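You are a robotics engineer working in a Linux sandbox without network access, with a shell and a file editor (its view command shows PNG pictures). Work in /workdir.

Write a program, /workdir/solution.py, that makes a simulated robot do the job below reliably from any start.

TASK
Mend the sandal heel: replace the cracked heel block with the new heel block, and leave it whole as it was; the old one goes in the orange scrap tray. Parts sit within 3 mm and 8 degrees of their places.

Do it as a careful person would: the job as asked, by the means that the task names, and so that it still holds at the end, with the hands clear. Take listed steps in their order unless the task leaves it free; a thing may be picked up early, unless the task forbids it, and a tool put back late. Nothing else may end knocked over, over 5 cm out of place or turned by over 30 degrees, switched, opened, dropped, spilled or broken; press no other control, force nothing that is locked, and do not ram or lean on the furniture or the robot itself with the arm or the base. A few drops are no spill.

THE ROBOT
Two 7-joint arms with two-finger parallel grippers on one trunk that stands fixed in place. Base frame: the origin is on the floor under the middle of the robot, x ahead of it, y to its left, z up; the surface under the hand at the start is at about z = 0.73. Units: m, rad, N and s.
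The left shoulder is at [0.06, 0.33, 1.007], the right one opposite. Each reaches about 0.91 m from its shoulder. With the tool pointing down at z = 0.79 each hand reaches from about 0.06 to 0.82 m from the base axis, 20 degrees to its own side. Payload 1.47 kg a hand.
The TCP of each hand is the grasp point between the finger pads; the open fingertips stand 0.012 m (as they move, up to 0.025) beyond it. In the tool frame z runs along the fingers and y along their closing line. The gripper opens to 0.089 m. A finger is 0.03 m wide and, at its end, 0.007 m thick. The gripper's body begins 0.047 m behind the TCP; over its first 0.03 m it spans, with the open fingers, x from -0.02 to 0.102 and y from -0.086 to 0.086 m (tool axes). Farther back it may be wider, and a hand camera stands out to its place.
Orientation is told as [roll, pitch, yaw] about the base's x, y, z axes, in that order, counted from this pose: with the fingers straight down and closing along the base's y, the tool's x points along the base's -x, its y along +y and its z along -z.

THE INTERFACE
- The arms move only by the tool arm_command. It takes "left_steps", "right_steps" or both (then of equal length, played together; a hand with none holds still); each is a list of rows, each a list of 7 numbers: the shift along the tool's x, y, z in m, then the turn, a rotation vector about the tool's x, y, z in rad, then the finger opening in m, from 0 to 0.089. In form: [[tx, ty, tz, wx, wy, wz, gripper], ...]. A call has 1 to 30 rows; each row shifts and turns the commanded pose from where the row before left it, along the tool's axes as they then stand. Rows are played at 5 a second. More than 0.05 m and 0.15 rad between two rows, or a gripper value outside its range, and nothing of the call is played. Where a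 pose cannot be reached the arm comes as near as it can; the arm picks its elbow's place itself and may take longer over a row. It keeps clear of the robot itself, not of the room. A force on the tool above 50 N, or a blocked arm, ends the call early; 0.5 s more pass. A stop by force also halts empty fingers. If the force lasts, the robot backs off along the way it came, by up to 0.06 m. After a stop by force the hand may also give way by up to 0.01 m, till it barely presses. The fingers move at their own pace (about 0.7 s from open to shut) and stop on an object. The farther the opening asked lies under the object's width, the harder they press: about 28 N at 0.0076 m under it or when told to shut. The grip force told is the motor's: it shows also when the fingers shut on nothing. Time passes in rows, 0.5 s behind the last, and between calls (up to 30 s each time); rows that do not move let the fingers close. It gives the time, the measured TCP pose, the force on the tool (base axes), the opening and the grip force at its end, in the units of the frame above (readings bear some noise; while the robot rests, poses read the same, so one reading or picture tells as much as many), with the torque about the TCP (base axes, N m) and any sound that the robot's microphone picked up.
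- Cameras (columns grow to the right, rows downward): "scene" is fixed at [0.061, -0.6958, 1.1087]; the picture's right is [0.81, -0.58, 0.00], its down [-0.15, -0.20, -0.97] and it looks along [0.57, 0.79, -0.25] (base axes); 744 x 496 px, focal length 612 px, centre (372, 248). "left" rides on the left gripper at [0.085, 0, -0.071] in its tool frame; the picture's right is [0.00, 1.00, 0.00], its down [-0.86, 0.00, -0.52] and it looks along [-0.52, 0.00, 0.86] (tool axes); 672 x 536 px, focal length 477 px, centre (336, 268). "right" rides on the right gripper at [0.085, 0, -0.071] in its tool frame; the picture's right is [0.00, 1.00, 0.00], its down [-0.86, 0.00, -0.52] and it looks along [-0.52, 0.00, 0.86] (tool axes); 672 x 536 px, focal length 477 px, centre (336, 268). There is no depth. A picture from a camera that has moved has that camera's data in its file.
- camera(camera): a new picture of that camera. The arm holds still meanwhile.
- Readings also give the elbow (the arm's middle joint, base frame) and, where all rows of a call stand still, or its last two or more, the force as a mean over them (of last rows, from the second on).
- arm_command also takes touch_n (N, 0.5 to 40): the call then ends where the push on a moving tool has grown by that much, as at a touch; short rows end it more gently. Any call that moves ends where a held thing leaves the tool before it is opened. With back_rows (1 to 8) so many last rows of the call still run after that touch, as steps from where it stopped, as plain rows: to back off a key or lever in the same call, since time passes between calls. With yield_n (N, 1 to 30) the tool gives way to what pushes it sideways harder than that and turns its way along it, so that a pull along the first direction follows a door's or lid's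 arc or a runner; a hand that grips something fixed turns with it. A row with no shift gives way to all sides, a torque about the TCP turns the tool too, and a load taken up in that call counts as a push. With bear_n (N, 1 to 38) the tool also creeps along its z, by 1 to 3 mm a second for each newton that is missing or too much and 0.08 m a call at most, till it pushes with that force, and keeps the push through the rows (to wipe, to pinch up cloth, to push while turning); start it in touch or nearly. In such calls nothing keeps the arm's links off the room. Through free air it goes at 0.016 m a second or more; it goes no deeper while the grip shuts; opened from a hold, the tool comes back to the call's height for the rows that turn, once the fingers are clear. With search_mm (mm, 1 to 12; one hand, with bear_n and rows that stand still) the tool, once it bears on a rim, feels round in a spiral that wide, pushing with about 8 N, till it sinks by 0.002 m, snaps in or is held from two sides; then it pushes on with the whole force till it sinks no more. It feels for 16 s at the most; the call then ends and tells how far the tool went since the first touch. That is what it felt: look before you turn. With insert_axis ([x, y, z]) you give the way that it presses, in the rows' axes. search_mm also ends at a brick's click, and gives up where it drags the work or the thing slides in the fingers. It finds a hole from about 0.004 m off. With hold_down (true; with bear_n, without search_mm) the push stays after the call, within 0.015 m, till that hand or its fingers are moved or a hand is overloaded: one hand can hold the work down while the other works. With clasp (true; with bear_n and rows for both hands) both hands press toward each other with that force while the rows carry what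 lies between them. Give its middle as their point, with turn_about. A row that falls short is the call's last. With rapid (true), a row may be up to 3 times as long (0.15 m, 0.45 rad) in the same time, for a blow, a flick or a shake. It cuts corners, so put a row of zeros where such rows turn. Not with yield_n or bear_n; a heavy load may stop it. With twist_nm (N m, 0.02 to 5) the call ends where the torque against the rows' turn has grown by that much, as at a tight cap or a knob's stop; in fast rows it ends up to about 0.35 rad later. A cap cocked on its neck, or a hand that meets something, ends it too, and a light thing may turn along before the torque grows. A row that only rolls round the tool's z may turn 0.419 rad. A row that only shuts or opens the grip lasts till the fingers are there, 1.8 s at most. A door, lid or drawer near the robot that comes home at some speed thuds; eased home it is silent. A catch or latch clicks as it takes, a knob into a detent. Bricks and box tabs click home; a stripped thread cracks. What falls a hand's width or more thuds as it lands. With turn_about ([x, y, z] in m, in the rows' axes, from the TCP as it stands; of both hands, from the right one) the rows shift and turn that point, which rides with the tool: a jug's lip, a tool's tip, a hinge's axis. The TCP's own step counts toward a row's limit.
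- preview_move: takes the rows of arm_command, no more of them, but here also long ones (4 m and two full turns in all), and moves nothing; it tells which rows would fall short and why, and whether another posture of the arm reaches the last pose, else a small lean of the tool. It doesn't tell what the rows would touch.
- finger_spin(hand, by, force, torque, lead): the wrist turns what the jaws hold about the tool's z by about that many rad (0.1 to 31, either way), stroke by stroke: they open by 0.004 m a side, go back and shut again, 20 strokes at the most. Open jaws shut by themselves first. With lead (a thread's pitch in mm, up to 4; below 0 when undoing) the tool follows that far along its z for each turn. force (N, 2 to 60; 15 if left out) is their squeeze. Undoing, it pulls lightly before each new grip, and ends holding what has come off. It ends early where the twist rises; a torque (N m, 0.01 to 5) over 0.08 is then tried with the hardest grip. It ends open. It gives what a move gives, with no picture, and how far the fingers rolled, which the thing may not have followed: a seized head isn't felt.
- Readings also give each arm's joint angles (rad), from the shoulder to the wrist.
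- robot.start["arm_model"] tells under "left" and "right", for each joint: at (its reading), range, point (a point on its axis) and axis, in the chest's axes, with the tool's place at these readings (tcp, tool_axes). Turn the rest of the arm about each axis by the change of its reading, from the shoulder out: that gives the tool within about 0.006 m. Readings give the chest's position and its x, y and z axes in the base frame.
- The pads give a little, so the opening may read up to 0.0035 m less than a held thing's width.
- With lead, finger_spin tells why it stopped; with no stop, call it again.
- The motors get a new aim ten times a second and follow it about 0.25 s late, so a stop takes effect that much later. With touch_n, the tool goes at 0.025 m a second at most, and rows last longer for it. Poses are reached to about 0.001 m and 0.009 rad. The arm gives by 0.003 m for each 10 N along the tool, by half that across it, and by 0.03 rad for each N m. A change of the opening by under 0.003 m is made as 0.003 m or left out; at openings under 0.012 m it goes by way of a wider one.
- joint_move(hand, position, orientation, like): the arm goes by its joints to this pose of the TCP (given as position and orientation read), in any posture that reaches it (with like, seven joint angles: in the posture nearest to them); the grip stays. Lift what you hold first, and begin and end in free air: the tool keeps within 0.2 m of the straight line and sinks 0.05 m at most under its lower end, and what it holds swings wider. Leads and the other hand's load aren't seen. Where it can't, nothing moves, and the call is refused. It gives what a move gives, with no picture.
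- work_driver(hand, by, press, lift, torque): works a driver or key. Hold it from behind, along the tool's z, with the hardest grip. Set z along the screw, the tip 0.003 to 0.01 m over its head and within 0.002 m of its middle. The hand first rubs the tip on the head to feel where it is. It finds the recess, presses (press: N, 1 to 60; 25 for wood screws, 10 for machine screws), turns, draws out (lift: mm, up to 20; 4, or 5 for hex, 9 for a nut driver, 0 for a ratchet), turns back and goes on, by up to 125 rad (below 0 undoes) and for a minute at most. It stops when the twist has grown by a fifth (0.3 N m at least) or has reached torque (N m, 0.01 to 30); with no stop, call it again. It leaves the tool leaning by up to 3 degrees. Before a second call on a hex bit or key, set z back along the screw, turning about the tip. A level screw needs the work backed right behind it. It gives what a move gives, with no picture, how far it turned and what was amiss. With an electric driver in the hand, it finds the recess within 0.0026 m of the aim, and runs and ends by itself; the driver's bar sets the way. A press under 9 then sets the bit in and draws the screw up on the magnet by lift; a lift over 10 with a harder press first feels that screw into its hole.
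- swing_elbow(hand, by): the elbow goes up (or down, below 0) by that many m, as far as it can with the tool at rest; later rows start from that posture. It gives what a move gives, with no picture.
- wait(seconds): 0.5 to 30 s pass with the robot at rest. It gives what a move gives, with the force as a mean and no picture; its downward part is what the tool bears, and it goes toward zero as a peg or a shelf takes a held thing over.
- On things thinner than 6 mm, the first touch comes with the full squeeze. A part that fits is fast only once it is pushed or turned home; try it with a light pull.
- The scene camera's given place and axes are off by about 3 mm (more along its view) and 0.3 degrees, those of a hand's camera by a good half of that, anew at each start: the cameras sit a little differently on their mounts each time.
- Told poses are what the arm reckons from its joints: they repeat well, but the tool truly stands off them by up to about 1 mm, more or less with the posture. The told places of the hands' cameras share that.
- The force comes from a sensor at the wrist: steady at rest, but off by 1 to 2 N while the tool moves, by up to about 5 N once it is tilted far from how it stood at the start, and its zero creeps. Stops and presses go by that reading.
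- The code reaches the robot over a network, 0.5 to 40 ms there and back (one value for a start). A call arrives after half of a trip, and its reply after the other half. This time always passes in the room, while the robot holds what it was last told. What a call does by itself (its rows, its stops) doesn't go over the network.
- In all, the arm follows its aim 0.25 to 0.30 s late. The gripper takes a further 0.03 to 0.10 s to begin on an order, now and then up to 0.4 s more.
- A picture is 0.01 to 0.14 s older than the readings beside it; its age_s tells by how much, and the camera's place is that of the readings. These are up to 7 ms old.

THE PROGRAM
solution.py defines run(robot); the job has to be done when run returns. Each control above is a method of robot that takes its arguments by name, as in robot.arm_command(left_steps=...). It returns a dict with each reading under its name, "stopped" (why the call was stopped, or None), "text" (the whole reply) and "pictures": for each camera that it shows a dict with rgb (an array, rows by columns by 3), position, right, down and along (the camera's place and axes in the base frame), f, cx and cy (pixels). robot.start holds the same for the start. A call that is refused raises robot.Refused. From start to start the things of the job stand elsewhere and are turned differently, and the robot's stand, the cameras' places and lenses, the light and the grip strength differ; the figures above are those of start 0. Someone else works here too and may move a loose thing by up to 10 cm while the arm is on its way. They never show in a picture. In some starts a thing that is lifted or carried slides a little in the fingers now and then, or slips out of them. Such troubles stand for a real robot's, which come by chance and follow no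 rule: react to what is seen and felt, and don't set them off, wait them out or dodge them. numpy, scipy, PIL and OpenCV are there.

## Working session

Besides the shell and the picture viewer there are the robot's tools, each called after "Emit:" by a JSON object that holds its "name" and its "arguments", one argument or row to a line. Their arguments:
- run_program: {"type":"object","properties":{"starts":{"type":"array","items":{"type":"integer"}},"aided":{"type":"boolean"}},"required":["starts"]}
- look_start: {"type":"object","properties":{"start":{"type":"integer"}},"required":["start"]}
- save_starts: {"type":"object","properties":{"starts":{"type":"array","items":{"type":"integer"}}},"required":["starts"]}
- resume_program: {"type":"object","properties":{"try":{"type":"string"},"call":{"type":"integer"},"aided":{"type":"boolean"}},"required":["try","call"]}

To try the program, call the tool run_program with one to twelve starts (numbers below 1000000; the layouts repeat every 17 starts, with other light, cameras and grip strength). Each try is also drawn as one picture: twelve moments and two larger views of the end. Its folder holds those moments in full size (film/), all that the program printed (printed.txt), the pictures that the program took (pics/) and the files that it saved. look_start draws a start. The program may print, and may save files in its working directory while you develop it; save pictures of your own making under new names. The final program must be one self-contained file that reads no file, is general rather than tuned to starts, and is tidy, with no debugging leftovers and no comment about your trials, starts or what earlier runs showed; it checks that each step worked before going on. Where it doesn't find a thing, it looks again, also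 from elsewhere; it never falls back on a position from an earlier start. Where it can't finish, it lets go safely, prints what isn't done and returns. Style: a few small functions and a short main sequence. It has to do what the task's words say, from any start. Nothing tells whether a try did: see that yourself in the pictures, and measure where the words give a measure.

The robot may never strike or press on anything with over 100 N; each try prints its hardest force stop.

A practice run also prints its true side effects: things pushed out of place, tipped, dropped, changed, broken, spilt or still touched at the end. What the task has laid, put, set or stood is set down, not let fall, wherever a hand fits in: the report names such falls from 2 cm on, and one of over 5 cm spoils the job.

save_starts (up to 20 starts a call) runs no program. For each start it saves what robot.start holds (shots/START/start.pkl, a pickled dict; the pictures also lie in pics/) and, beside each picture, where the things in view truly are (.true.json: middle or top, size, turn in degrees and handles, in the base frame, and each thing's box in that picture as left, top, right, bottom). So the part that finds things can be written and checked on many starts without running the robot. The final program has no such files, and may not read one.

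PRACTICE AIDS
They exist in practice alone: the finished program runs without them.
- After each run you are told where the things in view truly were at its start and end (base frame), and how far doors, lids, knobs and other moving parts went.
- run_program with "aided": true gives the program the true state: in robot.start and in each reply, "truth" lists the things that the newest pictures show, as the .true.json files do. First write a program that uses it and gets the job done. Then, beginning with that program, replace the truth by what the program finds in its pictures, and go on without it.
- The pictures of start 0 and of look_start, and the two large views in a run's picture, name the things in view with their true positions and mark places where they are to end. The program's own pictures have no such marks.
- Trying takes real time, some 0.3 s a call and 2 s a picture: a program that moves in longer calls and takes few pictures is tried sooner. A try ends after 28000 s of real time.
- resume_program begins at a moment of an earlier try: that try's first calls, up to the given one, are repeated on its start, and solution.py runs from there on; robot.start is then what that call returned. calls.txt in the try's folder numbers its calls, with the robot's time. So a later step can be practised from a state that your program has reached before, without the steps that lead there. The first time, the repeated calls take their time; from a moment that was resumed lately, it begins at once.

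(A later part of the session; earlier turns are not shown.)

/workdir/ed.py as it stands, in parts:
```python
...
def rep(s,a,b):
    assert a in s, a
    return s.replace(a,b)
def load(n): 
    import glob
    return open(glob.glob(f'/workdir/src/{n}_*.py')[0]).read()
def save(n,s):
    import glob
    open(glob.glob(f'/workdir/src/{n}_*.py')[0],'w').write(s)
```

```bash
cd /workdir && cat src/a_geom.py src/b_view.py
```

```text
"""Replace the cracked block in a sandal's heel.

The heel is a stack of D-shaped layers on a flat spike: block, trim, lift and
a tip that snaps on. The left hand unstacks and restacks them; the right hand
holds the sandal down and serves the side of the table that the left can't reach.

Poses are 4x4 matrices. A layer's frame lies in its underside, at the middle of
its slot, with x toward its flat face. A hand's frame lies at the TCP, with x
toward the camera and z toward the wrist.
"""
import itertools

import cv2
import numpy as np
from numpy.linalg import inv, norm
from scipy import ndimage
from scipy.spatial.transform import Rotation

TABLE = 0.73
RADIUS, FLAT, SLOT = 0.026, 0.022, (0.0063, 0.0037)
THICK = {"tip": 0.008, "lift": 0.008, "trim": 0.008, "old block": 0.026, "new block": 0.026}
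LEVEL = {"tip": 0.0423, "lift": 0.034, "trim": 0.026, "old block": 0.0, "new block": 0.0}
SEAT_HEIGHT, SPIKE_HEIGHT, HEEL_HEIGHT = 0.088, 0.0475, 0.0513
TRAY_HALF, TRAY_RIM, TRAY_FLOOR = 0.06, 0.03, 0.004


# ---------------------------------------------------------------- geometry

def pose(x=0.0, y=0.0, z=0.0, yaw=0.0, pitch=0.0, roll=0.0):
    """One pose, or a stack of them if the arguments are arrays."""
    values = np.stack(np.broadcast_arrays(x, y, z, yaw, pitch, roll), -1).astype(float)
    flat = values.reshape(-1, 6)
    result = np.tile(np.eye(4), (len(flat), 1, 1))
    result[:, :3, :3] = Rotation.from_euler("ZYX", flat[:, 3:]).as_matrix()
    result[:, :3, 3] = flat[:, :3]
    return result if values.ndim > 1 else result[0]


def numbers(frame):
    """x, y, z, yaw, pitch and roll of a pose."""
    r = frame[:3, :3]
    return np.r_[frame[:3, 3], np.arctan2(r[1, 0], r[0, 0]),
                 -np.arcsin(np.clip(r[2, 0], -1, 1)), np.arctan2(r[2, 1], r[2, 2])]


def pose_grid(**ranges):
    return pose(**dict(zip(ranges, np.meshgrid(*ranges.values(), indexing="ij"))))


def span(half, step):
    return np.arange(-round(half / step), round(half / step) + 1) * step


def wrap(angle):
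    return (angle + np.pi) % (2 * np.pi) - np.pi


def at_height(frame, z):
    return pose(z=z - frame[2, 3]) @ frame


def apart(a, b):
    return norm(a[:2, 3] - b[:2, 3])


def rotate(frames, vectors):
    return vectors @ np.swapaxes(frames[..., :3, :3], -1, -2)


def place(frames, points):
    return rotate(frames, points) + frames[..., None, :3, 3]


# ------------------------------------------------------------- edge models
# A model has one row per edge point: the point, the edge's direction, and the
# normal of the face that must look at the camera for the edge to show.

def segment(start, end, count, facing=(0, 0, 1)):
    start, end = np.array(start, float), np.array(end, float)
    along = (end - start) / norm(end - start)
    return np.array([[start + (end - start) * (i + 0.5) / count, along, facing] for i in range(count)])


def arc(z, first, last, count):
    radius = RADIUS - 0.00015               # the round side is faceted
    return np.array([[(radius * np.cos(a), radius * np.sin(a), z), (-np.sin(a), np.cos(a), 0), (0, 0, 1)]
                     for a in np.linspace(first, last, 2 * count + 1)[1::2]])


def rectangle(x, y, z, count, corner=0.0):
    sides = [((x, corner - y), (x, y - corner)), ((x - corner, y), (corner - x, y)),
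             ((-x, y - corner), (-x, corner - y)), ((corner - x, -y), (x - corner, -y))]
    return np.vstack([segment((*a, z), (*b, z), count) for a, b in sides])


def outline(z):
    x, y = FLAT - 0.003, RADIUS - 0.003
    return np.vstack([arc(z, np.pi / 2, 3 * np.pi / 2, 24),
                      segment((0, -RADIUS, z), (x, -RADIUS, z), 7),
                      segment((FLAT, -y, z), (FLAT, y, z), 15),
                      segment((x, RADIUS, z), (0, RADIUS, z), 7)])


def on_wall(model):
    """The same ring of edges, showing only where the wall faces the camera."""
    model[:, 2] = np.cross(model[:, 1], (0, 0, 1))
    return model


def layer_model(kind):
    edges = [outline(THICK[kind]), on_wall(outline(0))]
    if kind != "tip":
        edges.append(rectangle(*SLOT, THICK[kind], 3, 0.001))
    return np.vstack(edges)


def spike_model(level):
    """The spike as far as it stands out over a stack of that height."""
    x, y, shoulder = 0.006, 0.0035, SPIKE_HEIGHT - 0.002
    count = 2 + int((shoulder - level) / 0.008)
    shank = [segment((a * x, b * y, level), (a * x, b * y, shoulder), count, (a, 0, 0))
             for a in (-1, 1) for b in (-1, 1)]
    sides = [segment((-x, b * y, shoulder), (x, b * y, shoulder), 3) for b in (-1, 1)]
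    return np.vstack([rectangle(x - 0.001, y - 0.001, SPIKE_HEIGHT, 4, 0.0005), *shank, *sides,
                      on_wall(rectangle(x, y, shoulder, 3, 0.001)), on_wall(rectangle(x, y, level, 3, 0.001))])


def heel_model(stack):
    """The edges of a heel with these layers on it, the lowest first."""
    if not stack:
        return spike_model(0)
    top = LEVEL[stack[-1]] + THICK[stack[-1]]
    edges = [outline(top)] + [on_wall(outline(LEVEL[kind])) for kind in stack]
    return np.vstack(edges if "tip" in stack else edges + [spike_model(top)] * 3)


MODEL = {kind: layer_model(kind) for kind in THICK}


# ------------------------------------------------------------------ seeing

CELL = 0.0025
GRID = np.dstack(np.meshgrid(np.arange(0.2, 1.0, CELL), np.arange(-0.55, 0.65, CELL), TABLE, indexing="ij"))

# Logarithms of red, green and blue, relative to the table's.
TINT = {"tip": (-0.93, -1.02, -0.9), "lift": (0.24, 0.17, 0.26), "trim": (-0.05, -0.34, -0.94),
        "old block": (-0.17, -0.37, -0.42), "new block": (0.15, -0.12, -0.32)}


class View:
    """One picture, with the means to lay models over it."""

    def __init__(self, picture, table_colour, eye_shift=(0, 0, 0)):
        self.table_colour = table_colour
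        self.eye = np.array(picture["position"]) + eye_shift
        self.axes = np.array([picture[name] for name in ("right", "down", "along")])
        self.focal = picture["f"]
        self.centre = np.array([picture["cx"], picture["cy"]]) - 0.5
        self.rgb = cv2.GaussianBlur(np.asarray(picture["rgb"], np.float32), (0, 0), 0.8)
        tone = np.log(cv2.GaussianBlur(self.rgb, (0, 0), 0.8) + 25)
        down, right = np.gradient(tone, axis=(0, 1))
        doubled = np.dstack([(right ** 2 - down ** 2).mean(2), (2 * right * down).mean(2)])
        self.edges = doubled / ((right ** 2 + down ** 2).mean(2)[..., None] + 0.015 ** 2)

    def pixels(self, points):
        local = (points - self.eye) @ self.axes.T
        return local[..., :2] / np.maximum(local[..., 2:], 1e-3) * self.focal + self.centre

    @staticmethod
    def sample(image, pixels, outside=np.nan):
        where = [pixels[..., 1], pixels[..., 0]]
        return np.stack([ndimage.map_coordinates(image[..., i], where, order=1, cval=outside)
                         for i in range(image.shape[2])], -1)

    def tint(self, points):
        return np.log((self.sample(self.rgb, self.pixels(points), 0.0) + 10) / (self.table_colour + 10))

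    def draw(self, model, frames):
        """Pixels of a model's edges, their normals in the picture, and which of them show."""
        points = place(frames, model[:, 0])
        pixels = self.pixels(points)
        along = self.pixels(points + 1e-4 * rotate(frames, model[:, 1])) - pixels
        across = along[..., ::-1] * (1, -1) / (norm(along, axis=-1, keepdims=True) + 1e-12)
        rays = self.eye - points
        shows = (rays * rotate(frames, model[:, 2])).sum(-1) > 0.12 * norm(rays, axis=-1)
        return pixels, across, shows

    def match(self, model, frames):
        """How well the model's edges lie on the picture's, 1 at best."""
        pixels, across, shows = self.draw(model, frames)
        u, v = across[..., 0], across[..., 1]
        edges = self.sample(self.edges, pixels, 0.0)
        agreement = edges[..., 0] * (u * u - v * v) + edges[..., 1] * 2 * u * v
        return (agreement * shows).sum(-1) / np.maximum(shows.sum(-1), 0.3 * len(model))

    def best(self, model, frames):
        return frames[np.argmax(self.match(model, frames))]

    def edge_offsets(self, pixels, across, reach):
        """Distance along each normal to the edge nearby, and how distinct that is."""
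        steps = span(reach + 1, 0.5)
        profile = self.sample(self.rgb, pixels[:, None] + steps[:, None] * across[:, None])
        slope = norm(profile[:, 2:] - profile[:, :-2], axis=-1) / (profile.mean((1, 2))[:, None] + 25)
        slope, steps = np.nan_to_num(slope), steps[2:-2]
        before, here, after = slope[:, :-2], slope[:, 1:-1], slope[:, 2:]
        distinct = here / (here + 0.04) * ((here > before) & (here >= after))
        pick = np.arange(len(pixels)), np.argmax(distinct * np.exp(-0.5 * (steps / reach) ** 2), 1)
        bend = np.minimum((before - 2 * here + after)[pick], -1e-9)
        return steps[pick[1]] + np.clip(0.25 * (before - after)[pick] / bend, -0.25, 0.25), distinct[pick]

    def fit(self, model, frame, free=("x", "y", "yaw")):
        """Move the model along its free directions until it lies on the edges."""
        units = np.array([0.001 if name in ("x", "y", "z") else 0.04 for name in free])
        nudges = np.array([pose(**{name: unit * 0.1}) for name, unit in zip(free, units)])
        for reach in (4, 3, 3, 2, 2, 1.5):
            pixels, across, shows = self.draw(model, frame)
            offsets, distinct = self.edge_offsets(pixels, across, reach)
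            moved = self.pixels(place(frame @ nudges, model[:, 0])) - pixels
            gains = 10 * (moved * across).sum(-1).T
            step = np.zeros(len(free))
            for _ in range(3):
                weights = shows * distinct ** 2 / (1 + ((offsets - gains @ step) / (0.3 * reach)) ** 2)
                step = np.linalg.solve((gains.T * weights) @ gains + 0.05 * np.eye(len(free)),
                                       (gains.T * weights) @ offsets)
            frame = frame @ pose(**dict(zip(free, step * units)))
        return frame

    def track(self, model, guess, free=("x", "y", "yaw")):
        """The model's pose, given one that is a few millimetres off."""
        shifts = pose_grid(x=span(0.008, 0.001), y=span(0.008, 0.001))
        return self.fit(model, self.best(model, guess @ shifts), free)


def shapes(view, model, z, count=12):
    """Poses of whatever has a layer's outline and stands at that height, the best match first."""
    centres = GRID + (0, 0, z - TABLE)
    seen = np.isfinite(view.sample(view.rgb[..., :1], view.pixels(centres))[..., 0])
    roundness = np.zeros(seen.shape)
    roundness[seen] = view.match(arc(model[0, 0, 2], 0, 2 * np.pi, 24), pose(*centres[seen].T))
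    peaks = (roundness == ndimage.maximum_filter(roundness, 7)) & (roundness > 0.25)
    turns = pose_grid(x=span(0.002, 0.002), y=span(0.002, 0.002), yaw=np.radians(np.arange(0, 360, 8)))
    found = [view.fit(model, view.best(model, pose(*centre) @ turns))
             for centre in centres[peaks][np.argsort(-roundness[peaks])[:count]]]
    return sorted(found, key=lambda frame: -view.match(model, frame))


def face_tint(view, kind, frame):
    return np.median(view.tint(place(frame, outline(THICK[kind])[:, 0] * (0.7, 0.7, 1))), 0)


def is_layer(view, kind, frame):
    """Whether the picture shows that layer's shape and colour there."""
    tint = face_tint(view, kind, frame)
    likest = min(TINT, key=lambda name: np.var(TINT[name] - tint) + 0.05 * np.mean(TINT[name] - tint) ** 2)
    return view.match(MODEL[kind], frame) > 0.6 and likest == kind


def see_layer(view, kind):
    return next((frame for frame in shapes(view, MODEL[kind], TABLE) if is_layer(view, kind, frame)), None)


def see_heel(view, stack):
    model = heel_model(stack)
    return next((seat for seat in shapes(view, model, TABLE + SEAT_HEIGHT)
                 if view.match(model, seat) > 0.65 and is_layer(view, "tip", seat @ pose(z=LEVEL["tip"]))), None)


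def see_tray(view):
    red, green, _ = np.moveaxis(view.tint(GRID + (0, 0, TRAY_RIM)), -1, 0)
    patches, count = ndimage.label(ndimage.binary_opening((red - green > 0.42) & (red > -0.6)))
    for patch in range(1, count + 1):
        centre, sides, angle = cv2.minAreaRect(GRID[patches == patch][:, :2].astype(np.float32))
        if np.abs(np.array(sides) - 2 * TRAY_HALF).max() < 0.012:
            return pose(*centre, TABLE + TRAY_FLOOR, np.radians(angle))
    return None


def see_bare_table(view):
    red, green, blue = np.moveaxis(view.tint(GRID), -1, 0)
    bare = (np.abs(2 * green - red - blue) < 0.09) & (np.abs(red - blue) < 0.12) & (np.abs(green + 0.24) < 0.36)
    return ndimage.binary_opening(ndimage.median_filter(bare, 5), iterations=3)
```

```bash
cd /workdir && cat src/c_hand.py src/d_bench.py
```

```text
# ------------------------------------------------------------------- hands

OPEN, WIDE = 0.066, 0.089
PAD_DEPTH, SHUT_DEPTH = 0.0228, 0.0246      # fingertips under the TCP: on a layer, and shut
TRAVEL = TABLE + 0.20
TOOL_AXES = np.array([1, -1, -1])


class Stuck(Exception):
    """The job can't go on."""


class Slipped(Exception):
    """A layer is not in the fingers that should hold it."""


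class Hand:
    def __init__(self, robot, side):
        self.robot, self.side = robot, side
        start = robot.start
        self.shoulder = np.add(start["chest position"], start["arm_model"][side]["point"][0])
        self.outward = np.sign(self.shoulder[1])
        self.rest = pose(0.40, 0.42 * self.outward, TABLE + 0.27, -self.outward * np.pi / 2)
        self.eye_shift = np.zeros(3)
        self.table_colour = np.median(start["pictures"][side]["rgb"][:180].reshape(-1, 3), 0)
        self.opening = WIDE
        self.held = None                    # the held layer's pose in the hand's frame
        self.heard = ""
        self.read(start)
        self.aim = self.pose

    def read(self, reply):
        self.stopped = reply["stopped"]
        self.heard += reply["text"].partition("heard:")[2].partition("\n")[0]
        self.pose = pose(*reply[self.side + "_position"], *reply[self.side + "_orientation"][::-1]) @ pose(yaw=np.pi)
        self.force = np.array(reply[self.side + "_contact_force"])
        self.width = reply[self.side + "_grip_width"]
        self.last_joint = reply[self.side + "_joint angles"][-1]

    def look(self):
        picture = self.robot.camera(camera=self.side)["pictures"][self.side]
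        return View(picture, self.table_colour, rotate(self.pose, self.eye_shift))

    def bearing(self, frame):
        return np.arctan2(frame[1, 3] - self.shoulder[1], frame[0, 3] - self.shoulder[0])

    def twist(self, frame):
        """The last joint's angle, roughly: zero with the camera away from the shoulder."""
        return wrap(numbers(frame)[3] - self.bearing(frame))

    def within_reach(self, frame):
        """The pose, drawn back toward the shoulder as far as the wrist needs."""
        wrist = frame[:3, 3] + 0.247 * frame[:3, 2] - self.shoulder
        limit = 0.076 + np.sqrt(0.64 ** 2 - wrist[2] ** 2)
        return pose(*(wrist[:2] * min(0, limit / norm(wrist[:2]) - 1))) @ frame

    def can_reach(self, frame):
        above = pose(z=0.05) @ frame
        return (abs(self.twist(frame)) < 2.55 and norm(frame[:2, 3] - self.shoulder[:2]) > 0.25
                and self.outward * frame[1, 3] > -0.06 and apart(above, self.within_reach(above)) < 0.001)

    def play(self, steps, **options):
        rows = [[*(step[:3, 3] * TOOL_AXES), *(Rotation.from_matrix(step[:3, :3]).as_rotvec() * TOOL_AXES),
                 self.opening] for step in steps]
        self.read(self.robot.arm_command(**{self.side + "_steps": np.array(rows).tolist()}, **options))

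    def move(self, goal, step=0.03, touch=None):
        """Go straight to a pose. With touch, stop at that force and tell whether it was met."""
        ends = np.array([numbers(self.aim), numbers(goal)])
        ends[:, 3] = [self.bearing(frame) + self.twist(frame) for frame in (self.aim, goal)]
        ends[0, 3] += 2 * np.pi * round((self.last_joint - self.twist(self.aim)) / (2 * np.pi))
        change = ends[1] - ends[0]
        frames = pose(*np.linspace(*ends, 2 + int(max(norm(change[:3]) / step, np.abs(change[3:]).sum() / 0.14))).T)
        steps = inv(frames[:-1]) @ frames[1:]
        for first in range(0, len(steps), 30):
            self.play(steps[first:first + 30], **({"touch_n": touch} if touch else {}))
            if self.stopped:
                break
        miss = numbers(inv(goal) @ self.pose)
        arrived = not self.stopped and norm(miss[:3]) < 0.008 and norm(miss[3:]) < 0.05
        self.aim = goal.copy()
        if not arrived:
            self.aim[:3, 3] = self.pose[:3, 3]
            if norm(miss[3:]) > 0.02:
                self.aim = self.pose
        self.check_hold()
        if not arrived and not (touch and self.stopped):
            raise Stuck(f"the {self.side} hand can't get where it has to go")
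        return not arrived

    def check_hold(self):
        if self.held is not None and self.width < self.opening + 0.003:
            self.held = None
            raise Slipped

    def settle(self, goal):
        """Go to a pose, then take out what the arm's friction left over."""
        self.move(goal, 0.01)
        for _ in range(3):
            miss = goal[:3, 3] - self.pose[:3, 3]
            if np.abs(miss).max() > 0.0006:
                self.move(pose(*(0.6 * miss)) @ self.aim)

    def shift(self, z, step=0.03, touch=None):
        return self.move(pose(z=z) @ self.aim, step, touch)

    def travel(self, goal):
        """Go up, across and down to a pose. The elbow is put up, so that each pose has one posture."""
        if self.aim[2, 3] < TRAVEL - 0.005:
            self.move(self.within_reach(at_height(self.aim, TRAVEL)))
        self.move(self.within_reach(at_height(goal, max(TRAVEL, goal[2, 3]))), 0.04)
        self.read(self.robot.swing_elbow(hand=self.side, by=0.3))
        if goal[2, 3] < TRAVEL:
            self.move(self.within_reach(goal))

    def grip(self, opening):
        self.opening, self.held = opening, None
        self.play([pose()])

    def press(self, force, slide=(0, 0, 0), **options):
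        """Come straight down on what is under the fingers and bear on it, sliding that far meanwhile."""
        down, slide = rotate(inv(self.pose), np.array([(0, 0, -1.0), slide]))
        self.play([pose(*slide / 8)] * 8, bear_n=force, insert_axis=(down * TOOL_AXES).tolist(), **options)

    def ease_off(self):
        self.press(1)
        self.aim = self.pose

    def retire(self):
        if apart(self.aim, self.rest) > 0.02:
            self.travel(self.rest)


# --------------------------------------------------------------- the bench

def slab(x_from, x_to, half_y, z):
    xs, ys = np.linspace(x_from, x_to, 2 + int((x_to - x_from) / 0.008)), np.linspace(-half_y, half_y, 17)
    return np.array([(x, y, z) for x in xs for y in ys])


# The underside of an open hand: fingers, knuckles, palm, camera and back.
HULL = np.vstack([slab(-0.016, 0.016, 0.046, -0.022), slab(-0.016, 0.016, 0.053, 0.0),
                  slab(-0.016, 0.016, 0.06, 0.025), slab(-0.01, 0.01, 0.071, 0.043), slab(-0.01, 0.01, 0.08, 0.058),
                  slab(-0.022, 0.038, 0.055, 0.045), slab(0.04, 0.11, 0.022, 0.06), slab(-0.056, -0.02, 0.02, 0.08)])

# Boxes round the cradle, the sandal and the spike, in the seat's frame: x from, x to, half width, height.
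SANDAL = [(-0.04, 0.212, 0.05, 0.012), (-0.037, 0.0, 0.022, 0.088), (-0.025, 0.03, 0.035, 0.088),
          (0.03, 0.08, 0.04, 0.115), (0.08, 0.21, 0.047, 0.138), (-0.006, 0.006, 0.004, 0.137)]


def footprint(frame, x_from, x_to, half_y):
    x, y, _ = np.moveaxis(place(inv(frame), GRID), -1, 0)
    return (x > x_from) & (x < x_to) & (np.abs(y) < half_y)


def around(frame, radius):
    return norm(GRID[..., :2] - frame[:2, 3], axis=-1) < radius


def grip_pose(kind, turn=0.0, pitch=0.0):
    """The hand's pose in the frame of a layer that it grips."""
    crosswise = abs(np.sin(turn)) > 0.5
    fingertips = max(0.002, THICK[kind] - 0.014) + 0.012 * abs(np.sin(pitch))
    return pose((FLAT - RADIUS) / 2 if crosswise else 0.01, 0, fingertips, turn, pitch) @ pose(z=PAD_DEPTH)


class Bench:
    """What is known of the things on the table, and the hands that work there."""

    def __init__(self, robot):
        self.left, self.right = self.hands = Hand(robot, "left"), Hand(robot, "right")
        self.first_views = [View(robot.start["pictures"][hand.side], hand.table_colour) for hand in self.hands]
        self.bare = np.any([see_bare_table(view) for view in self.first_views], 0)
        self.stack = ["old block", "trim", "lift", "tip"]
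        self.loose = {}
        self.seat = self.tray = None
        self.busy = self.left

    def go(self, hand, goal):
        """Take one hand to a pose, with the other out of its way."""
        (self.right if hand is self.left else self.left).retire()
        self.busy = hand
        hand.travel(goal)

    def look(self, hand, goal):
        self.go(hand, goal)
        view = hand.look()
        self.bare |= see_bare_table(view)
        return view

    def tour(self, near):
        """Views from above a place, then from all over the table, the nearest first."""
        stations = sorted(pose_grid(x=(0.42, 0.62), y=(-0.25, -0.07, 0.07, 0.25)), key=lambda at: apart(at, near))
        for at in [near] + stations:
            hand = self.left if at[1, 3] > 0 else self.right
            for yaw in (-np.pi / 2, np.pi / 3):
                hand.opening = WIDE
                yield self.look(hand, pose(*at[:2, 3], TABLE + 0.28, hand.outward * yaw))

    def search(self, name, detect, near):
        for view in self.tour(near):
            found = detect(view)
            if found is not None:
                return found
        raise Stuck(f"the {name} is nowhere to be seen")

    def relief(self, but):
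        """An upper bound on the height of everything on the table but one layer."""
        known = self.bare | footprint(self.seat, -0.06, 0.23, 0.07) | around(self.tray, 0.1)
        for frame in self.loose.values():
            known |= around(frame, 0.047)
        heights = np.where(known, 0, np.minimum(0.03 + 1.6 * CELL * ndimage.distance_transform_edt(~known), 0.27))
        boxes = [(self.seat, *box) for box in SANDAL] + [(self.tray, -TRAY_HALF, TRAY_HALF, TRAY_HALF, TRAY_RIM)]
        layers = {kind: self.seat @ pose(z=LEVEL[kind]) for kind in self.stack} | self.loose
        boxes += [(frame, -RADIUS, FLAT, RADIUS, frame[2, 3] + THICK[kind] - TABLE)
                  for kind, frame in layers.items() if kind != but]
        for *box, height in boxes:
            heights = np.maximum(heights, height * footprint(*box))
        return TABLE + heights

    def clearance(self, kind, frames):
        """For each pose of a hand, how far it keeps from everything but that layer, up to 15 mm."""
        relief = self.relief(kind)
        points = place(np.array(frames), HULL)
        cells = np.round((points[..., :2] - GRID[0, 0, :2]) / CELL).astype(int).clip(0, np.array(relief.shape) - 1)
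        clear = [(ndimage.maximum_filter(relief, 2 * n + 1)[cells[..., 0], cells[..., 1]] < points[..., 2]).all(-1)
                 for n in range(7)]
        return CELL * (np.sum(clear, 0) - 1)
```

```bash
cd /workdir && cat src/e_job.py shim.py build.sh ed.py sum.py
```

```text
# ----------------------------------------------------------------- the job

TURNS = (0.0, np.pi, np.pi / 2, -np.pi / 2)
HANDOVER = pose(0.45, 0.0, TABLE)


def over_heel(bench, turn=0.0):
    return bench.seat @ pose(z=0.112, yaw=turn) @ pose(x=0.01)


def touch_tip(bench):
    """Bring the left hand's shut fingers down on the middle of the tip; gives its height."""
    hand = bench.left
    hand.grip(0)
    hand.settle(bench.seat @ pose(z=HEEL_HEIGHT + SHUT_DEPTH + 0.007))
    if not hand.shift(-0.015, 0.001, touch=3):
        raise Stuck("the heel's tip can't be felt")
    return hand.pose[2, 3] - SHUT_DEPTH


def survey(bench):
    """Find the heel, the tray and the new block."""
    def first(name, detect, near):
        found = [frame for frame in map(detect, bench.first_views) if frame is not None]
        return found[0] if found else bench.search(name, detect, near)

    bench.tray = first("scrap tray", see_tray, pose(0.6, -0.15))
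    bench.seat = bench.search("heel", lambda view: see_heel(view, bench.stack), pose(0.62, 0.07))
    bench.loose["new block"] = first("new block", lambda view: see_layer(view, "new block"), pose(0.62, 0.07))


def calibrate(bench):
    """See the heel from both ends and feel its height: that tells where the left camera truly sits."""
    hand, model = bench.left, heel_model(bench.stack)
    hand.opening = WIDE
    back, front = [bench.look(hand, over_heel(bench, turn)).track(model, bench.seat, ("x", "y", "z", "yaw"))
                   for turn in (np.pi, 0.0)]
    middle = front @ pose(*numbers(inv(front) @ back) / 2)
    bench.seat = at_height(middle, bench.seat[2, 3])
    bench.seat = at_height(middle, touch_tip(bench) - HEEL_HEIGHT)
    hand.eye_shift = rotate(inv(hand.pose), bench.seat[:3, 3] - front[:3, 3])
    hand.shift(0.03)


def grasp(hand, layer, grip):
    """Come down round a layer and take hold of it."""
    goal = layer @ grip
    hand.move(pose(z=0.02) @ goal, 0.015)
    if hand.move(goal, 0.005, touch=6):
        raise Slipped
    hand.settle(goal)
    width = 2 * RADIUS if abs(grip[0, 0]) > 0.5 else RADIUS + FLAT
    hand.grip(width - 0.009)
    if abs(hand.width - width) > 0.005:
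        raise Slipped
    hand.held = inv(grip)


def see_held(view, hand, kind):
    """Measure how the layer now sits in the fingers."""
    pads = hand.pose @ pose(z=-PAD_DEPTH)
    layer = pose(z=PAD_DEPTH) @ hand.held
    model = rotate(layer, MODEL[kind])
    model[:, 0] += layer[:3, 3]
    model[:, 0, 1] = model[:, 0, 1].clip(0.0003 - hand.width / 2, hand.width / 2 - 0.0003)
    slides = pose_grid(x=span(0.005, 0.0007), z=span(0.006, 0.0007) - 0.002, pitch=span(0.27, 0.03))
    found = view.fit(model, view.best(model, pads @ slides), ("x", "y", "z", "pitch"))
    log('   held', kind, fmt(inv(pads) @ found), view.match(model, found))
    if view.match(model, found) > 0.45:
        hand.held = inv(hand.pose) @ found @ layer


def see_seat(view, bench):
    """Measure anew where the heel stands. The bare spike is too thin to tell its distance."""
    model = heel_model(bench.stack)
    seat = view.track(model, bench.seat, ("x", "y", "z") if bench.stack else ("x", "y"))
    log('   seat', len(bench.stack), fmt(seat), view.match(model, seat))
    if view.match(model, seat) > 0.45:
        bench.seat = seat


def pull_tip(bench):
    """Pull the gripped tip off while the right hand bears on the sole."""
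    hand = bench.right
    spot = bench.seat @ pose(0.08, 0, 0.02)
    hold = pose(*spot[:3, 3], hand.bearing(spot) + np.pi / 2, 0, -0.7) @ pose(z=SHUT_DEPTH)
    free = pose(z=0.02) @ bench.left.aim
    hand.opening = 0
    hand.travel(hold @ pose(z=0.12))
    hand.move(pose(z=0.025) @ hold, 0.015)
    try:
        if not hand.shift(-0.04, 0.002, touch=3):
            raise Stuck("the sole can't be felt")
        for force in (10, 22, 35):
            hand.press(force, hold_down=True)
            if not bench.left.move(free, 0.002, touch=force + 5):
                return
        raise Stuck("the tip doesn't come off")
    finally:
        hand.ease_off()
        hand.shift(0.025, 0.01)
        hand.move(hold @ pose(z=0.12))


def unstack(bench, kind):
    hand, turn = bench.left, np.pi if kind == "tip" else 0.0
    hand.opening = OPEN
    see_seat(bench.look(hand, over_heel(bench, turn)), bench)
    grasp(hand, bench.seat @ pose(z=LEVEL[kind]), grip_pose(kind, turn))
    bench.stack.remove(kind)
    if kind == "tip":
        pull_tip(bench)
    elif hand.shift(SPIKE_HEIGHT - LEVEL[kind] + 0.004, 0.005, touch=6):
        raise Slipped
    return hand


def mount_pose(bench, kind, held):
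    return bench.seat @ pose(z=LEVEL[kind]) @ inv(held)


def can_deliver(bench, hand, kind, held, goal):
    if goal == "heel":
        return hand is bench.left and hand.can_reach(mount_pose(bench, kind, held))
    return goal == "table" or hand.can_reach(pose(*bench.tray[:2, 3], TABLE + 0.04, hand.bearing(bench.tray)))


def choose_grip(bench, kind, goal):
    """The hand and grip with most room, favouring upright ones that take the layer to its goal at once."""
    layer = bench.loose[kind]
    options = [(hand, grip_pose(kind, turn, pitch), 0.01 * abs(pitch) + 0.001 * index)
               for hand in bench.hands for index, turn in enumerate(TURNS) for pitch in span(0.4, 0.2)]
    room = bench.clearance(kind, [layer @ grip for _, grip, _ in options])
    merits = [(free - cost + 0.008 * can_deliver(bench, hand, kind, inv(grip), goal), index)
              for index, ((hand, grip, cost), free) in enumerate(zip(options, room))
              if free >= 0 and hand.can_reach(layer @ grip)]
    if not merits:
        raise Stuck(f"there is no room to take the {kind}")
    log('   grip', kind, options[max(merits)[1]][0].side, fmt(options[max(merits)[1]][1]), room[max(merits)[1]])
    return options[max(merits)[1]][:2]


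def pick_up(bench, kind, goal):
    hand, grip = choose_grip(bench, kind, goal)
    hand.opening = OPEN
    view = bench.look(hand, pose(z=0.06) @ bench.loose[kind] @ grip)
    layer = view.track(MODEL[kind], bench.loose[kind])
    log('   pick', kind, fmt(layer), view.match(MODEL[kind], layer), face_tint(view, kind, layer))
    if not is_layer(view, kind, layer):
        raise Slipped
    grasp(hand, layer, grip)
    del bench.loose[kind]
    hand.shift(0.05, 0.015)
    return hand


def set_down(hand):
    """Lower the held layer until it rests, and let go of it."""
    if not hand.shift(-0.028, 0.002, touch=3):
        raise Stuck("nothing bears the layer that is being set down")
    hand.grip(OPEN)
    hand.shift(0.06, 0.015)


def park(bench, hand, kind, wish):
    """Lay the held layer on bare table, near the place wished for."""
    room = CELL * ndimage.distance_transform_edt(bench.bare & (bench.relief(kind) <= TABLE))
    spots = GRID[::4, ::4][room[::4, ::4] > 0.07]
    spots = [pose(*spot, numbers(wish)[3]) for spot in spots[np.argsort(norm(spots - wish[:3, 3], axis=1))[:300]]]
    goals = [spot @ inv(hand.held) for spot in spots]
    for spot, goal, free in zip(spots, goals, bench.clearance(kind, goals)):
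        if free > 0.012 and hand.can_reach(goal):
            bench.go(hand, pose(z=0.015) @ goal)
            set_down(hand)
            return spot
    raise Stuck(f"there is no room to lay the {kind} down")


def scrap(bench, hand, kind):
    view = bench.look(hand, pose(*bench.tray[:2, 3], TRAVEL + 0.07, hand.bearing(bench.tray)))
    tray = see_tray(view)
    log('   tray', fmt(tray))
    if tray is None:
        raise Stuck("tray")
    bench.tray = tray
    spot = min((bench.tray @ pose(yaw=turn) for turn in TURNS), key=lambda at: abs(hand.twist(at @ inv(hand.held))))
    bench.go(hand, pose(z=0.015) @ spot @ inv(hand.held))
    set_down(hand)
    return spot


def on_spike(bench, height):
    """The left hand's pose with its layer on the spike's line, that far above the seat."""
    return bench.seat @ pose(z=height) @ inv(bench.left.held)


def line_up(bench, kind):
    """See the held layer and the spike in one picture, and bring the one just over the other."""
    hand = bench.left
    clear = on_spike(bench, SPIKE_HEIGHT + 0.02)
    view = bench.look(hand, pose(*(-0.03 * clear[:2, 0])) @ clear)
    see_held(view, hand, kind)
    see_seat(view, bench)
    hand.move(at_height(hand.aim, on_spike(bench, SPIKE_HEIGHT + 0.015)[2, 3]))
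    hand.settle(on_spike(bench, SPIKE_HEIGHT + 0.005))


def thread(bench, kind):
    """Let the held layer down the spike, feeling along its slot where it hangs; tells whether the spike went in."""
    hand = bench.left
    along, idle = bench.seat[:3, 0], hand.force

    def sink(force, slide=0.0):
        for _ in range(4):
            before = hand.pose[2, 3]
            hand.press(force, slide * along)
            slide, height = 0.0, (inv(bench.seat) @ hand.pose @ hand.held)[2, 3]
            log('   short', round(height - LEVEL[kind], 4))
            if before - hand.pose[2, 3] < 0.002 or height < LEVEL[kind] + 0.002:
                break
        return height

    entered = max(SPIKE_HEIGHT - 0.007, LEVEL[kind] + 0.003)
    height = sink(4)
    way = 1 if (hand.force - idle) @ along > 0 else -1
    for slide in (1, 1, 1, -3, -1, -1, -1):
        if height > entered:
            height = sink(5, 0.0006 * way * slide)
    if LEVEL[kind] + 0.004 < height < entered:
        height = sink(10)
    hand.ease_off()
    hand.check_hold()
    return height < entered


def mount(bench, kind):
    hand = bench.left
    for _ in range(5):
        line_up(bench, kind)
        if thread(bench, kind):
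            hand.grip(OPEN)
            return bench.seat @ pose(z=LEVEL[kind])
        bench.seat = at_height(bench.seat, (hand.pose @ hand.held)[2, 3] - SPIKE_HEIGHT)
        hand.shift(0.012, 0.003, touch=5)
    raise Stuck(f"the {kind} doesn't go onto the spike")


def sits_on_heel(bench, kind):
    place_on_heel = bench.seat @ pose(z=LEVEL[kind])
    view = bench.look(bench.left, over_heel(bench))
    layer = view.track(MODEL[kind], place_on_heel, ("x", "y", "z", "yaw"))
    off = numbers(inv(place_on_heel) @ layer)
    log('   sits', kind, fmt(inv(place_on_heel) @ layer), view.match(MODEL[kind], layer))
    return view.match(MODEL[kind], layer) > 0.65 and norm(off[:2]) < 0.003 and abs(off[2]) < 0.004


def locate(bench, kind, guess):
    """See where a layer has come to lie: on the heel, in the tray or on the table."""
    if kind in bench.stack:
        bench.stack.remove(kind)
    if apart(guess, bench.seat) < 0.04 and sits_on_heel(bench, kind):
        bench.stack.append(kind)
        return "heel"
    view = bench.busy.look()
    layer = view.track(MODEL[kind], at_height(guess, min(guess[2, 3], TABLE + TRAY_FLOOR)))
    log('   locate', kind, fmt(layer), view.match(MODEL[kind], layer), face_tint(view, kind, layer))
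    if view.match(MODEL[kind], layer) < 0.7:
        layer = bench.search(kind, lambda view: see_layer(view, kind), guess)
    bench.loose[kind] = layer
    return "tray" if apart(layer, bench.tray) < 0.045 else "table"


def bring(bench, kind, goal):
    """Get a layer to the heel, the tray or the table, wherever it is and whatever befalls it."""
    for _ in range(10):
        try:
            hand = unstack(bench, kind) if kind in bench.stack else pick_up(bench, kind, goal)
            if not can_deliver(bench, hand, kind, hand.held, goal):
                laid = park(bench, hand, kind, HANDOVER)
            elif goal == "heel":
                laid = mount(bench, kind)
            elif goal == "tray":
                laid = scrap(bench, hand, kind)
            else:
                laid = park(bench, hand, kind, at_height(pose(-0.16, 0.08) @ bench.seat, TABLE))
        except Slipped:
            log('SLIPPED', kind)
            bench.busy.grip(OPEN)
            laid = at_height(bench.busy.pose, TABLE)
        if locate(bench, kind, laid) == goal:
            return
    raise Stuck(f"the {kind} can't be brought to the {goal}")


def press_tip_home(bench):
    hand = bench.left
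    log('   top', touch_tip(bench) - bench.seat[2, 3] - HEEL_HEIGHT)
    for force in (14, 20, 26, 32, 38):
        hand.press(force)
        if "snap" in hand.heard:
            break
    hand.ease_off()
    hand.shift(0.02, 0.01)
    log('   top', touch_tip(bench) - bench.seat[2, 3] - HEEL_HEIGHT)
    hand.shift(0.03)


def run(robot):
    bench = Bench(robot)
    survey(bench)
    calibrate(bench)
    log('   calib', fmt(bench.seat), bench.left.eye_shift)
    for kind in ("tip", "lift", "trim"):
        bring(bench, kind, "table")
    bring(bench, "old block", "tray")
    for kind in ("new block", "trim", "lift", "tip"):
        bring(bench, kind, "heel")
    press_tip_home(bench)
    bench.left.retire()


# ---- practice shim
import json as _json, traceback as _tb, inspect as _insp
_LOG=open('log.txt','w')
def log(*a): print(*a,file=_LOG,flush=True)
def fmt(f):
    if f is None: return 'None'
    n=numbers(f); return '[%.1f %.1f %.1f | %.1f %.1f %.1f]'%(*(n[:3]*1000),*np.degrees(n[3:]))
class Spy:
    def __init__(s,r): s.r=r; s.start=r.start; s.Refused=r.Refused; s.n=0; s.last=r.start; s.shots=[]; s.truth=r.start.get('truth')
    def who(s): return '>'.join([f.function for f in _insp.stack(0)[2:9] if f.filename.endswith('solution.py') and f.function not in('play','_run','run','f')][::-1])
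    def __getattr__(s,name):
        def f(**k):
            rep=getattr(s.r,name)(**k); s.n+=1
            if name=='camera':
                c=k['camera']; s.truth=rep.get('truth')
                s.shots.append(dict(n=s.n,cam=c,who=s.who(),truth=s.truth,pos=s.last.get(c+'_position'),ori=s.last.get(c+'_orientation'),width=s.last.get(c+'_grip_width'),eye=list(map(float,rep['pictures'][c]['position']))))
                _json.dump(s.shots,open('shots.json','w'))
                log(s.n,'PIC',c,s.who(),' '.join('%s%s/%d/%d'%(t['name'].replace('heel ','')[:4],[round(c*1000) for c in t['centre']],t['yaw'],t['tilt']) for t in (s.truth or []) if t['name'] in('heel tip','heel lift','heel trim','new heel block','cracked heel block','lasted sandal','scrap tray')).replace(', ',','))
            elif 'time_s' in rep:
                s.last=rep; h='left' if ('left_steps' in k or k.get('hand')=='left') else 'right'
                ex=[l for l in rep['text'].split('\n') if not l.startswith(('time_s','left_','right_','chest','left joints','right joints','stops so far')) and 'changed by as much' not in l]
                log(s.n,'t%.0f'%rep['time_s'],h[0].upper(),s.who(),len(k.get(h+'_steps',[])),{a:b for a,b in k.items() if 'steps' not in a and a!='insert_axis'} or '',rep[h+'_position'],rep[h+'_orientation'],'F',rep[h+'_contact_force'],'w',rep[h+'_grip_width'],'el',round(rep[h+'_elbow'][2],2),'j7',rep[h+'_joint angles'][6],'STOP:'+rep['stopped'][:70] if rep['stopped'] else '',ex or '')
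            else: log(s.n,name,rep['text'])
            return rep
        return f
np.set_printoptions(precision=4,suppress=True,linewidth=200)
_run=run
def run(robot):
    try: _run(Spy(robot))
    except Exception as e: log(_tb.format_exc()); print('FAILED',repr(e))
cd /workdir && cat src/*.py shim.py > solution.py && python3 -m py_compile solution.py && wc -l solution.py
def cut(s,a,b,new):
    i=s.index(a); j=s.index(b,i) if b else len(s); return s[:i]+new+s[j:]
def rep(s,a,b):
    assert a in s, a
    return s.replace(a,b)
def load(n): 
    import glob
    return open(glob.glob(f'/workdir/src/{n}_*.py')[0]).read()
def save(n,s):
    import glob
    open(glob.glob(f'/workdir/src/{n}_*.py')[0],'w').write(s)
import sys,re,glob
for f in sorted(sum([glob.glob(f'runs/{r}*/log.txt') for r in sys.argv[1:]],[])):
    o=f.split('/')[1][4:].replace('start','s')+':'
    for l in open(f):
        w=l.split()
        if l.startswith('   held'): o+=' '+w[1][:3]+'('+w[-1][1:4]+')'
        elif l.startswith('   short'): o+='%.0f,'%(float(w[1])*1000)
        elif l.startswith('   sits'): o+='[%s %s]'%(l.split('[')[1].split()[2],w[-1][1:4])
        elif l.startswith('SLIPPED'): o+=' SLIP-'+w[1]
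        elif 'heard: snap' in l: o+=' snap'+(re.search(r"bear_n': (\d+)",l) or [0,'?'])[1]
        elif 'heard: pop' in l: o+=' pop'+(re.search(r"touch_n': (\d+)",l) or [0,'?'])[1]
        elif l.startswith('   top'): o+=' top%.1f'%(float(w[1])*1000)
        elif l.startswith('NOTE'): o+=' '+l[5:].strip()
        elif re.match(r'[\w<>.]*(Stuck|Error|Refused)',l): o+=' '+l.strip()[:90]
    print(o)
```

```bash
cd /workdir && python3 - <<'E'
from ed import *
s=load('c')
s=rep(s,'self.last_joint = reply[self.side + "_joint angles"][-1]','self.last_joint = self.outward * reply[self.side + "_joint angles"][-1]')
save('c',s)
E
./build.sh
```

```text
864 solution.py
```

Emit:
{"name": "run_program", "arguments": {
  "starts": [7,14],
  "aided": true
}}

```text
start 7: the program ran to its end; ended at 351 s after 258 calls; force stops 0; side effects: none; picture: runs/014_start7/film.png
truly, at the start (base frame, m): new heel block middle [0.587, 0.244, 0.743], turned 75.0 degrees; heel trim middle [0.61, 0.132, 0.848], turned -90.0 degrees; heel lift middle [0.61, 0.132, 0.856], turned -90.0 degrees; heel tip middle [0.61, 0.132, 0.865], turned -90.0 degrees; cracked heel block middle [0.61, 0.132, 0.831], turned -90.0 degrees; orange scrap tray top [0.57, -0.195, 0.734], turned -90.0 degrees; lasted sandal middle [0.61, 0.042, 0.804], turned -90.0 degrees; scrap tray middle [0.57, -0.195, 0.745], turned -90.0 degrees
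truly, at the end (base frame, m): new heel block middle [0.61, 0.133, 0.831], turned -90.0 degrees; heel trim middle [0.611, 0.133, 0.848], turned -90.0 degrees; heel lift middle [0.61, 0.133, 0.856], turned -90.0 degrees; heel tip middle [0.61, 0.133, 0.865], turned -88.0 degrees; cracked heel block middle [0.57, -0.193, 0.747], turned 0.0 degrees; figure seven slug middle [0.53, 0.405, 0.742], turned -90.0 degrees; letter i slug middle [0.53, 0.355, 0.742], turned -90.0 degrees; keeper plate middle [0.525, 0.547, 0.734], turned -90.0 degrees; letter r slug middle [0.59, 0.405, 0.742], turned -90.0 degrees; letter l slug middle [0.59, 0.355, 0.742], turned -90.0 degrees; thumb nut middle [0.655, 0.41, 0.738], turned 180.0 degrees; type holder middle [0.671, 0.547, 0.753], turned -90.0 degrees; thumb nut middle [0.655, 0.35, 0.738], turned 180.0 degrees; scrap tray middle [0.57, -0.195, 0.745], turned -90.0 degrees

start 14: the program ran to its end; ended at 366 s after 280 calls; force stops 0; side effects: none; picture: runs/014_start14/film.png
truly, at the start (base frame, m): new heel block middle [0.497, 0.208, 0.743], turned -99.0 degrees; heel trim middle [0.61, 0.233, 0.848], turned -90.0 degrees; heel lift middle [0.61, 0.233, 0.856], turned -90.0 degrees; heel tip middle [0.61, 0.233, 0.865], turned -90.0 degrees; cracked heel block middle [0.61, 0.232, 0.831], turned -90.0 degrees; orange scrap tray top [0.57, -0.095, 0.734], turned -90.0 degrees; letter i slug middle [0.53, 0.455, 0.742], turned -90.0 degrees; letter l slug middle [0.59, 0.455, 0.742], turned -90.0 degrees; lasted sandal middle [0.61, 0.142, 0.804], turned -90.0 degrees; figure seven slug middle [0.53, 0.505, 0.742], turned -90.0 degrees; letter r slug middle [0.59, 0.505, 0.742],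 turned -90.0 degrees; thumb nut middle [0.655, 0.45, 0.738], turned -180.0 degrees; thumb nut middle [0.655, 0.51, 0.738], turned -180.0 degrees; scrap tray middle [0.57, -0.095, 0.745], turned -90.0 degrees; heeling cradle middle [0.61, 0.145, 0.777], turned -90.0 degrees; keeper plate middle [0.525, 0.647, 0.734], turned -90.0 degrees
truly, at the end (base frame, m): new heel block middle [0.61, 0.233, 0.831], turned -89.0 degrees; heel trim middle [0.61, 0.233, 0.848], turned -89.0 degrees; heel lift middle [0.61, 0.233, 0.856], turned -90.0 degrees; heel tip middle [0.61, 0.233, 0.865], turned -89.0 degrees; cracked heel block middle [0.572, -0.097, 0.747], turned 179.0 degrees; letter i slug middle [0.53, 0.455, 0.742], turned -90.0 degrees; figure seven slug middle [0.53, 0.505, 0.742], turned -90.0 degrees; letter l slug middle [0.59, 0.455, 0.742], turned -90.0 degrees; letter r slug middle [0.59, 0.505, 0.742], turned -90.0 degrees; thumb nut middle [0.655, 0.45, 0.738], turned -180.0 degrees; keeper plate middle [0.525, 0.647, 0.734], turned -90.0 degrees; thumb nut middle [0.655, 0.51, 0.738], turned -180.0 degrees; lasted sandal middle [0.611, 0.143, 0.804], turned -90.0 degrees; type holder middle [0.671, 0.647, 0.753], turned -90.0 degrees; heeling cradle middle [0.61, 0.145, 0.777], turned -90.0 degrees
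```

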